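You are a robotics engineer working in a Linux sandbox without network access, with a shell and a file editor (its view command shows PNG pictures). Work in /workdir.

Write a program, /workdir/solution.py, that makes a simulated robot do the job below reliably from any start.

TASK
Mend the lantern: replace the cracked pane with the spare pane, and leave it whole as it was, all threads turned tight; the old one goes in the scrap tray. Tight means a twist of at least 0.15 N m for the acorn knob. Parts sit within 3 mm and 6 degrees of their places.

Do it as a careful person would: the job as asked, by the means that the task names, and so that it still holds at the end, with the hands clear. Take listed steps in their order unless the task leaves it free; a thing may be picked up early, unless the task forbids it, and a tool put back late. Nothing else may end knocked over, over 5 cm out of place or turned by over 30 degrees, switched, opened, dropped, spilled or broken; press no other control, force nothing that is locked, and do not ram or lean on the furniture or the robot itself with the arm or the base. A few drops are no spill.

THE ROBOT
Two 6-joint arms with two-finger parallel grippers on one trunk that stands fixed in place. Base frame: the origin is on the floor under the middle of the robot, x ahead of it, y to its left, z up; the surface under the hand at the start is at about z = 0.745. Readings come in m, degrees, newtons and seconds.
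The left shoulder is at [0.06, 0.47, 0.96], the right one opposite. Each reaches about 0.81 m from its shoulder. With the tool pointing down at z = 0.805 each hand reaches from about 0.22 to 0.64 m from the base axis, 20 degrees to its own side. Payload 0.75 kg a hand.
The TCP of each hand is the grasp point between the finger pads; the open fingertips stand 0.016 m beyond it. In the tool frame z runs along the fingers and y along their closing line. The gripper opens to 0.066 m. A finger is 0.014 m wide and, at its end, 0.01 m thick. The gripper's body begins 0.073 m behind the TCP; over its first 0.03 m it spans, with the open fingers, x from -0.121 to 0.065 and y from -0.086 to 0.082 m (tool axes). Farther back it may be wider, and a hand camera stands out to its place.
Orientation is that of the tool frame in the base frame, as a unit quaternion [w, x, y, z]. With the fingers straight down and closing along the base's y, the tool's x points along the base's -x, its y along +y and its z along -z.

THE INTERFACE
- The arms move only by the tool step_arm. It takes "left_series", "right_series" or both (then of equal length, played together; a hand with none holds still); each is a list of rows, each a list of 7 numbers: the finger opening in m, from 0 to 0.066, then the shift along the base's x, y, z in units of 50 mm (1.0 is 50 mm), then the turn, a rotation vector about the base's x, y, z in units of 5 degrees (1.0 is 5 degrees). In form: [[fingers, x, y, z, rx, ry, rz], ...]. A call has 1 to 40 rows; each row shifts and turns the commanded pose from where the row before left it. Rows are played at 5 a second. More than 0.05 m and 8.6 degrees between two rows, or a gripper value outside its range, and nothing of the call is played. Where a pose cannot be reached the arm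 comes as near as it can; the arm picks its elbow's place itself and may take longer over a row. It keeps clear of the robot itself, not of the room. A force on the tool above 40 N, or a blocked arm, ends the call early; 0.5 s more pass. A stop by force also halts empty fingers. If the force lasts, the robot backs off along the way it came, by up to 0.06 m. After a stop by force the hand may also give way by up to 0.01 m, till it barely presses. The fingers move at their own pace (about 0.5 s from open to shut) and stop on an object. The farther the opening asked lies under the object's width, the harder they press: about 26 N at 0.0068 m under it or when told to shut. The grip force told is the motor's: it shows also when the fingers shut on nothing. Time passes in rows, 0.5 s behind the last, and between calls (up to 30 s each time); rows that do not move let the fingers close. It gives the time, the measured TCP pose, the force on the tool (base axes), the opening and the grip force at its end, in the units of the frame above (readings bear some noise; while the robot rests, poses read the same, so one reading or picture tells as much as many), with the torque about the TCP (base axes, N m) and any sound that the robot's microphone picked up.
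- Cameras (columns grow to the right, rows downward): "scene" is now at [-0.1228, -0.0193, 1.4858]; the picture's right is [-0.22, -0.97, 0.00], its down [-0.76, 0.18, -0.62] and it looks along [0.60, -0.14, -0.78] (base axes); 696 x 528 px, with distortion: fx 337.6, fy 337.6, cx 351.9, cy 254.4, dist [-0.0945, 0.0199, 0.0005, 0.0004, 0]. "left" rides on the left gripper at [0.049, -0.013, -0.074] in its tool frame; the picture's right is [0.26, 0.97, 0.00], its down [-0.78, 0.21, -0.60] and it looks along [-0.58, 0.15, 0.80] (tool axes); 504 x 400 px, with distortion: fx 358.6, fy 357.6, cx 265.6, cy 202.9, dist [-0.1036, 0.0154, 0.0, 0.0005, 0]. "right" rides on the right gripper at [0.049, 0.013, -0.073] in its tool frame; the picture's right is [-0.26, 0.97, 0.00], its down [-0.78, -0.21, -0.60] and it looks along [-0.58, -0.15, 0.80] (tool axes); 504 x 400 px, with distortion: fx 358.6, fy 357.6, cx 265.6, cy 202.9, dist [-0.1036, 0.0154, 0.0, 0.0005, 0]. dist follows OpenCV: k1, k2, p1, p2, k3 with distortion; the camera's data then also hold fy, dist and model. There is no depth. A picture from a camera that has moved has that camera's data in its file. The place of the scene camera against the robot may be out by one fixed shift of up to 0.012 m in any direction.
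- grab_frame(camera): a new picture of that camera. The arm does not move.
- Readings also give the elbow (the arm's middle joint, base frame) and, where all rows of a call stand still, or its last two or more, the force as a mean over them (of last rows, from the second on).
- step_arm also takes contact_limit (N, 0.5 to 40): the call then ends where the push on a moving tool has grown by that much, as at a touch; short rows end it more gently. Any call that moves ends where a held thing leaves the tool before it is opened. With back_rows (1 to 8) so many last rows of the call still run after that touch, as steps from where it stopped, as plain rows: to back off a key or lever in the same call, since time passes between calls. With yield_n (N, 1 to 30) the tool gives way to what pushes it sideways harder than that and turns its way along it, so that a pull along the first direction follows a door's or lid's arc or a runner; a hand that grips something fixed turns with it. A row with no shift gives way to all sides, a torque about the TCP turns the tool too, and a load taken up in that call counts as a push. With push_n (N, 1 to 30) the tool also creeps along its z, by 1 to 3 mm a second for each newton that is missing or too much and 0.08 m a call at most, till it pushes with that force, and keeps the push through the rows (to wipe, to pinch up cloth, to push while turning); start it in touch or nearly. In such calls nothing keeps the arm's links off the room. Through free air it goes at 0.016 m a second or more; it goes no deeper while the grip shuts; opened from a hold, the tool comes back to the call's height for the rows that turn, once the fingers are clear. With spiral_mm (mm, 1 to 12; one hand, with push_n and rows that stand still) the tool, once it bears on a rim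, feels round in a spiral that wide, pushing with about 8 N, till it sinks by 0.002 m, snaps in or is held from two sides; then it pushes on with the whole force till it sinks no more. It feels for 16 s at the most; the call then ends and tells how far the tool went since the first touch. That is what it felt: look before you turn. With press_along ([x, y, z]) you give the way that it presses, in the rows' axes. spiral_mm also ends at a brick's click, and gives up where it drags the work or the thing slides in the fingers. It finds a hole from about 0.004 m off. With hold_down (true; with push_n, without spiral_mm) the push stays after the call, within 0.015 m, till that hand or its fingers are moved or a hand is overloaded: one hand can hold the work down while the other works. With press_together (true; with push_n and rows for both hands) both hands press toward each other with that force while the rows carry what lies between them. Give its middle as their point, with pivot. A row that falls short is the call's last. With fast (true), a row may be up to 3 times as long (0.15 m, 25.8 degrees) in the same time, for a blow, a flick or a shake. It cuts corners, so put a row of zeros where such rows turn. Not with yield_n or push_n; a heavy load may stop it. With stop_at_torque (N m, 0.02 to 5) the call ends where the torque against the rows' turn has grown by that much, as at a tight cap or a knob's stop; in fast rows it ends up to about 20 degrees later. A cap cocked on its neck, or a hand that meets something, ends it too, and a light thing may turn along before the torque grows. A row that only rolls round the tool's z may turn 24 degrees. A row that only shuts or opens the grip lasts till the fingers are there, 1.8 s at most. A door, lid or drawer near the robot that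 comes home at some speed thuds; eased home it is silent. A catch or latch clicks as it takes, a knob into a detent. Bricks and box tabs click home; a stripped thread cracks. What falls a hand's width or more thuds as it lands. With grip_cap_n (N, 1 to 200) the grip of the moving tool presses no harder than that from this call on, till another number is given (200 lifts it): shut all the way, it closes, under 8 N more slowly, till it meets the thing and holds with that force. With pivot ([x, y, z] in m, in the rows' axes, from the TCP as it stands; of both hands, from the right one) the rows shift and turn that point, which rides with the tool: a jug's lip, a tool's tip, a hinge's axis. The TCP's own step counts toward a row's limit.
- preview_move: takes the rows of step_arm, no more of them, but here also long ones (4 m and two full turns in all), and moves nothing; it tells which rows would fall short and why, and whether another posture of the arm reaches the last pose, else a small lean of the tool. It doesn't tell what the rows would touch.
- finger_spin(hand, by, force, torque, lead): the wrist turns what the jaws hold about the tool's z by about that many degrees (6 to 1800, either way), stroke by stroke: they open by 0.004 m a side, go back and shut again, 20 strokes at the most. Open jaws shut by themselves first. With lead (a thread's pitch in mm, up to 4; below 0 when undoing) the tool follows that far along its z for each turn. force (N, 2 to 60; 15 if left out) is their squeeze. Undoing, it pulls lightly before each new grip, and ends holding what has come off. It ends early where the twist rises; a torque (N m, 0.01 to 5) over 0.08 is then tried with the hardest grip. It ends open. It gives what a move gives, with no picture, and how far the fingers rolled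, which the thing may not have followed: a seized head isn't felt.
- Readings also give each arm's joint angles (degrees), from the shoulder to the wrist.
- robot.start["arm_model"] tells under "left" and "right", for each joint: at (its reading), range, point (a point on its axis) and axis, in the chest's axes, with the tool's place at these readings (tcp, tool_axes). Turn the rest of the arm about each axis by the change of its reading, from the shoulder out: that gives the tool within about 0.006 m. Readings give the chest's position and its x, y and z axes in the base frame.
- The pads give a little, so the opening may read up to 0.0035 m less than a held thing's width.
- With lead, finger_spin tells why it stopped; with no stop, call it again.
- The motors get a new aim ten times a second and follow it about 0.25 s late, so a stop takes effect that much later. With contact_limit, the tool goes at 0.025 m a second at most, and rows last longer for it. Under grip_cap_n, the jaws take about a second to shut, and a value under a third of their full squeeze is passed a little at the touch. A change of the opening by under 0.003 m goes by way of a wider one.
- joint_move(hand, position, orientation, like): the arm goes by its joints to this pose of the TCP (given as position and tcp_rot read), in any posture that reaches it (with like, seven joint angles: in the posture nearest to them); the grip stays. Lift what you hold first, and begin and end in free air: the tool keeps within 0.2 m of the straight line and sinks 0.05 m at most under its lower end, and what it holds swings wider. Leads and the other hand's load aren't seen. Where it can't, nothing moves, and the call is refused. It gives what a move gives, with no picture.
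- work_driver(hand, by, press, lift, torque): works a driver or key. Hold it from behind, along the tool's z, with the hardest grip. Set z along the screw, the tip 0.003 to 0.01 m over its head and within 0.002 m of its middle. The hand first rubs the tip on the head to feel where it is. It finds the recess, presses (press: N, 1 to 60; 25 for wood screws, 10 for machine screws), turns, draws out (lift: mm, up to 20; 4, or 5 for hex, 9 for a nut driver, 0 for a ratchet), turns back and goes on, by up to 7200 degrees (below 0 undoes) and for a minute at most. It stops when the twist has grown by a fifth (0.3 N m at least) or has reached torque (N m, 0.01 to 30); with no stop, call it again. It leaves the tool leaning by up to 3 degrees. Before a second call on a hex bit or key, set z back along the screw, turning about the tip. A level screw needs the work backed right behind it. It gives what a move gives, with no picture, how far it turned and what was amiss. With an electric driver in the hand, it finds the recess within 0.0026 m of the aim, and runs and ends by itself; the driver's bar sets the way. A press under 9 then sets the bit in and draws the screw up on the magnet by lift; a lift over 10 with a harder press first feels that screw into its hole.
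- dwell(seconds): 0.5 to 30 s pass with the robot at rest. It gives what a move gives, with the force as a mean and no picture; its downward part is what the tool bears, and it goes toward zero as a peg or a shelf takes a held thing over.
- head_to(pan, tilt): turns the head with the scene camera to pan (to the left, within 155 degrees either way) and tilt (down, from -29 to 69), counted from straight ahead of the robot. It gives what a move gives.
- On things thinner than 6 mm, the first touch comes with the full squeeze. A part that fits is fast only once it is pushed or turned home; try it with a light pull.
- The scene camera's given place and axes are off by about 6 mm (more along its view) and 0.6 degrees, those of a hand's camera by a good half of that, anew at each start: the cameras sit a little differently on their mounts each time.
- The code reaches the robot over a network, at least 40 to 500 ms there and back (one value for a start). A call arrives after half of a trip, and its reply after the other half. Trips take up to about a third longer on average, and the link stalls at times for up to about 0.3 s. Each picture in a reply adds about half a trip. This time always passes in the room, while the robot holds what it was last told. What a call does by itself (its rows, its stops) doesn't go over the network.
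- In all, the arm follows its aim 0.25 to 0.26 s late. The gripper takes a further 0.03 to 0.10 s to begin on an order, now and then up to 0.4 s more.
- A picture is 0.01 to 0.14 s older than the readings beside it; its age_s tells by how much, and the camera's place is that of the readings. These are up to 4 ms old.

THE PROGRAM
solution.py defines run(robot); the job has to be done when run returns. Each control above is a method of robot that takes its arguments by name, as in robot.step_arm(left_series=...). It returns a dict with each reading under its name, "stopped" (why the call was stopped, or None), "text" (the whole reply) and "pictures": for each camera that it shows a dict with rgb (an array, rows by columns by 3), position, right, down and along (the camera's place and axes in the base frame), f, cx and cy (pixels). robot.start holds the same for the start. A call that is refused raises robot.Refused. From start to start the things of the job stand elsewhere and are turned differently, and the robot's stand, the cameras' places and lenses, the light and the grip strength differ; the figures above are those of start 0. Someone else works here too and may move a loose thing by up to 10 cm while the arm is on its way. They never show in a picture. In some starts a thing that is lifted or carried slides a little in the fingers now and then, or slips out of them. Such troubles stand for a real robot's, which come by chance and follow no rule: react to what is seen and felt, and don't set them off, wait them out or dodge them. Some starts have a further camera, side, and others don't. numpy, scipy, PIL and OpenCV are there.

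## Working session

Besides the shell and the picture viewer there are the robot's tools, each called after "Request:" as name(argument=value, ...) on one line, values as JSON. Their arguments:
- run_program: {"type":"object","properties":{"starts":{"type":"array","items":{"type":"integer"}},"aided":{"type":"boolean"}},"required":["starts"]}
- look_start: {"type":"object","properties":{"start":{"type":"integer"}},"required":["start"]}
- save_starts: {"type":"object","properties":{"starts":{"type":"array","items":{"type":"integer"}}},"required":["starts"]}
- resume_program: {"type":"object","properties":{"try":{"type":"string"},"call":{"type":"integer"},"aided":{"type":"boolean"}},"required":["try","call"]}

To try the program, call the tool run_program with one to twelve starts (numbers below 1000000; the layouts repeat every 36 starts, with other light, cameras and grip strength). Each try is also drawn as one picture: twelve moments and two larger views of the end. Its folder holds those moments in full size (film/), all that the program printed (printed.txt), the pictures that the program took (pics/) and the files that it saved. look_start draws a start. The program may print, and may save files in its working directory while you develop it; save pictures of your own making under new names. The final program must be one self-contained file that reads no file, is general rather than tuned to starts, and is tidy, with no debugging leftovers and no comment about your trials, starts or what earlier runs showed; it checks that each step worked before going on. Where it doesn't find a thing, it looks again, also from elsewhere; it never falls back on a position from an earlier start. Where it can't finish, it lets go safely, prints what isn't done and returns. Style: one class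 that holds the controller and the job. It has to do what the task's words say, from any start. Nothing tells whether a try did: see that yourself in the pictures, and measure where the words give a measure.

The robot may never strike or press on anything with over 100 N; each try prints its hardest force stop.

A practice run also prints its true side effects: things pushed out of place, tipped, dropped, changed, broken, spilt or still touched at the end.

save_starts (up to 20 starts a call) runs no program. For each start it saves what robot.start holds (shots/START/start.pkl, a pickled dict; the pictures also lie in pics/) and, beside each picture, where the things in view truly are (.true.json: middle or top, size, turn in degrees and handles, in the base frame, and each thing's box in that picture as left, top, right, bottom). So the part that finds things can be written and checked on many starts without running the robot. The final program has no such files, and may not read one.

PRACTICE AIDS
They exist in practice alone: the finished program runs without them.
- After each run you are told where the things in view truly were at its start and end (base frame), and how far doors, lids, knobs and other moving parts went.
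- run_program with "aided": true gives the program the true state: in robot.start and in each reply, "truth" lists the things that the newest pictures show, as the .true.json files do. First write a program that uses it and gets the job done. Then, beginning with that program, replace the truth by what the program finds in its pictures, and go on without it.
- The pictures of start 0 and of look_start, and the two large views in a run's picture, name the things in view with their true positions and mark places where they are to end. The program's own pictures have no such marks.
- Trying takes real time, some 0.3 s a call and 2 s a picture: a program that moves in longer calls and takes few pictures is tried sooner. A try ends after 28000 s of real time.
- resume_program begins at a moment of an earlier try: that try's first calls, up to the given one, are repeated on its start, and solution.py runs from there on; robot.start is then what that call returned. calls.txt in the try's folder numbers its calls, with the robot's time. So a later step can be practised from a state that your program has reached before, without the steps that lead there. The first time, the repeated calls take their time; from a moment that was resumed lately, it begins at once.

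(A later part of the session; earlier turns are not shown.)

View /workdir/dev/check232.png

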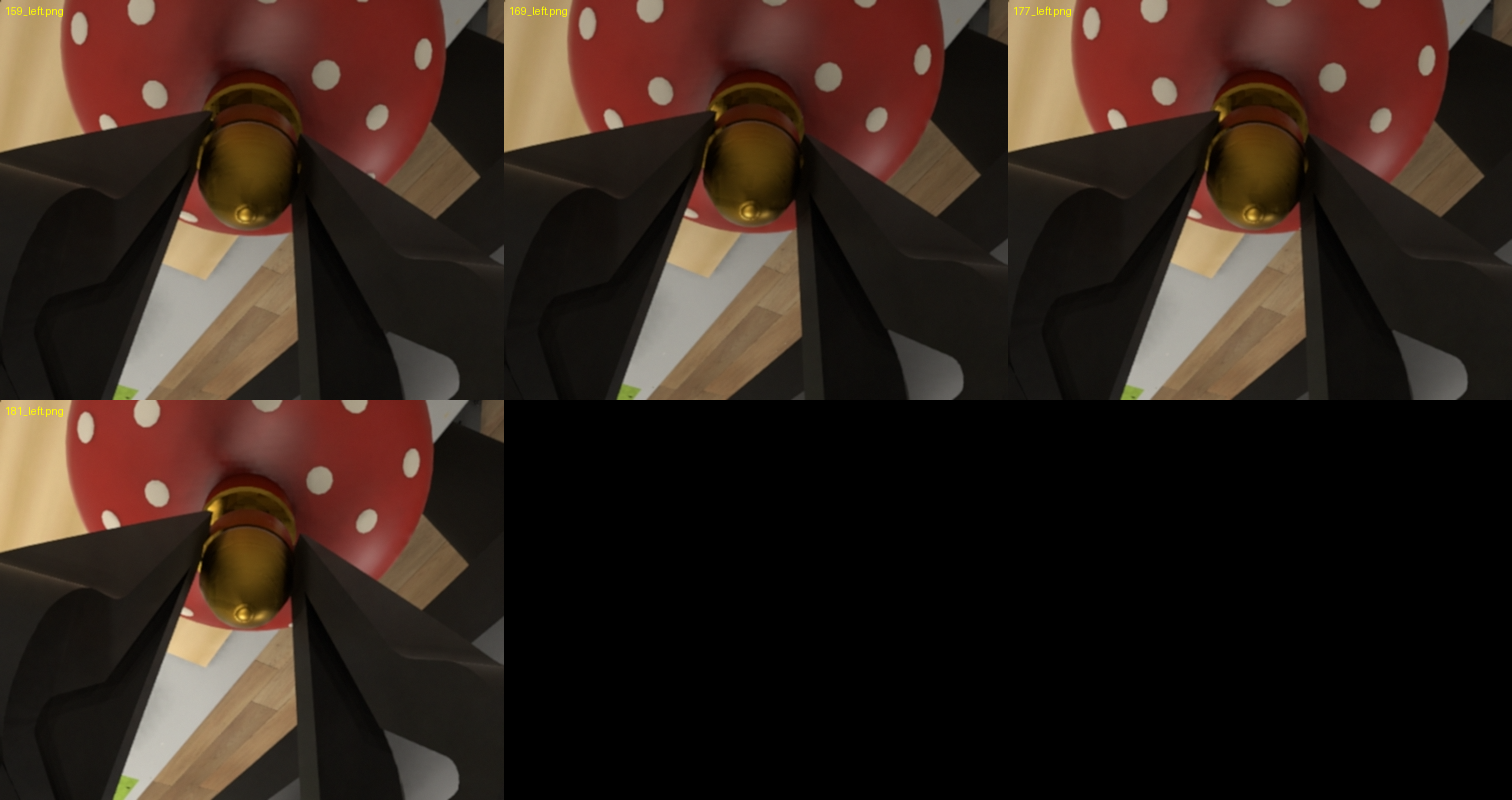

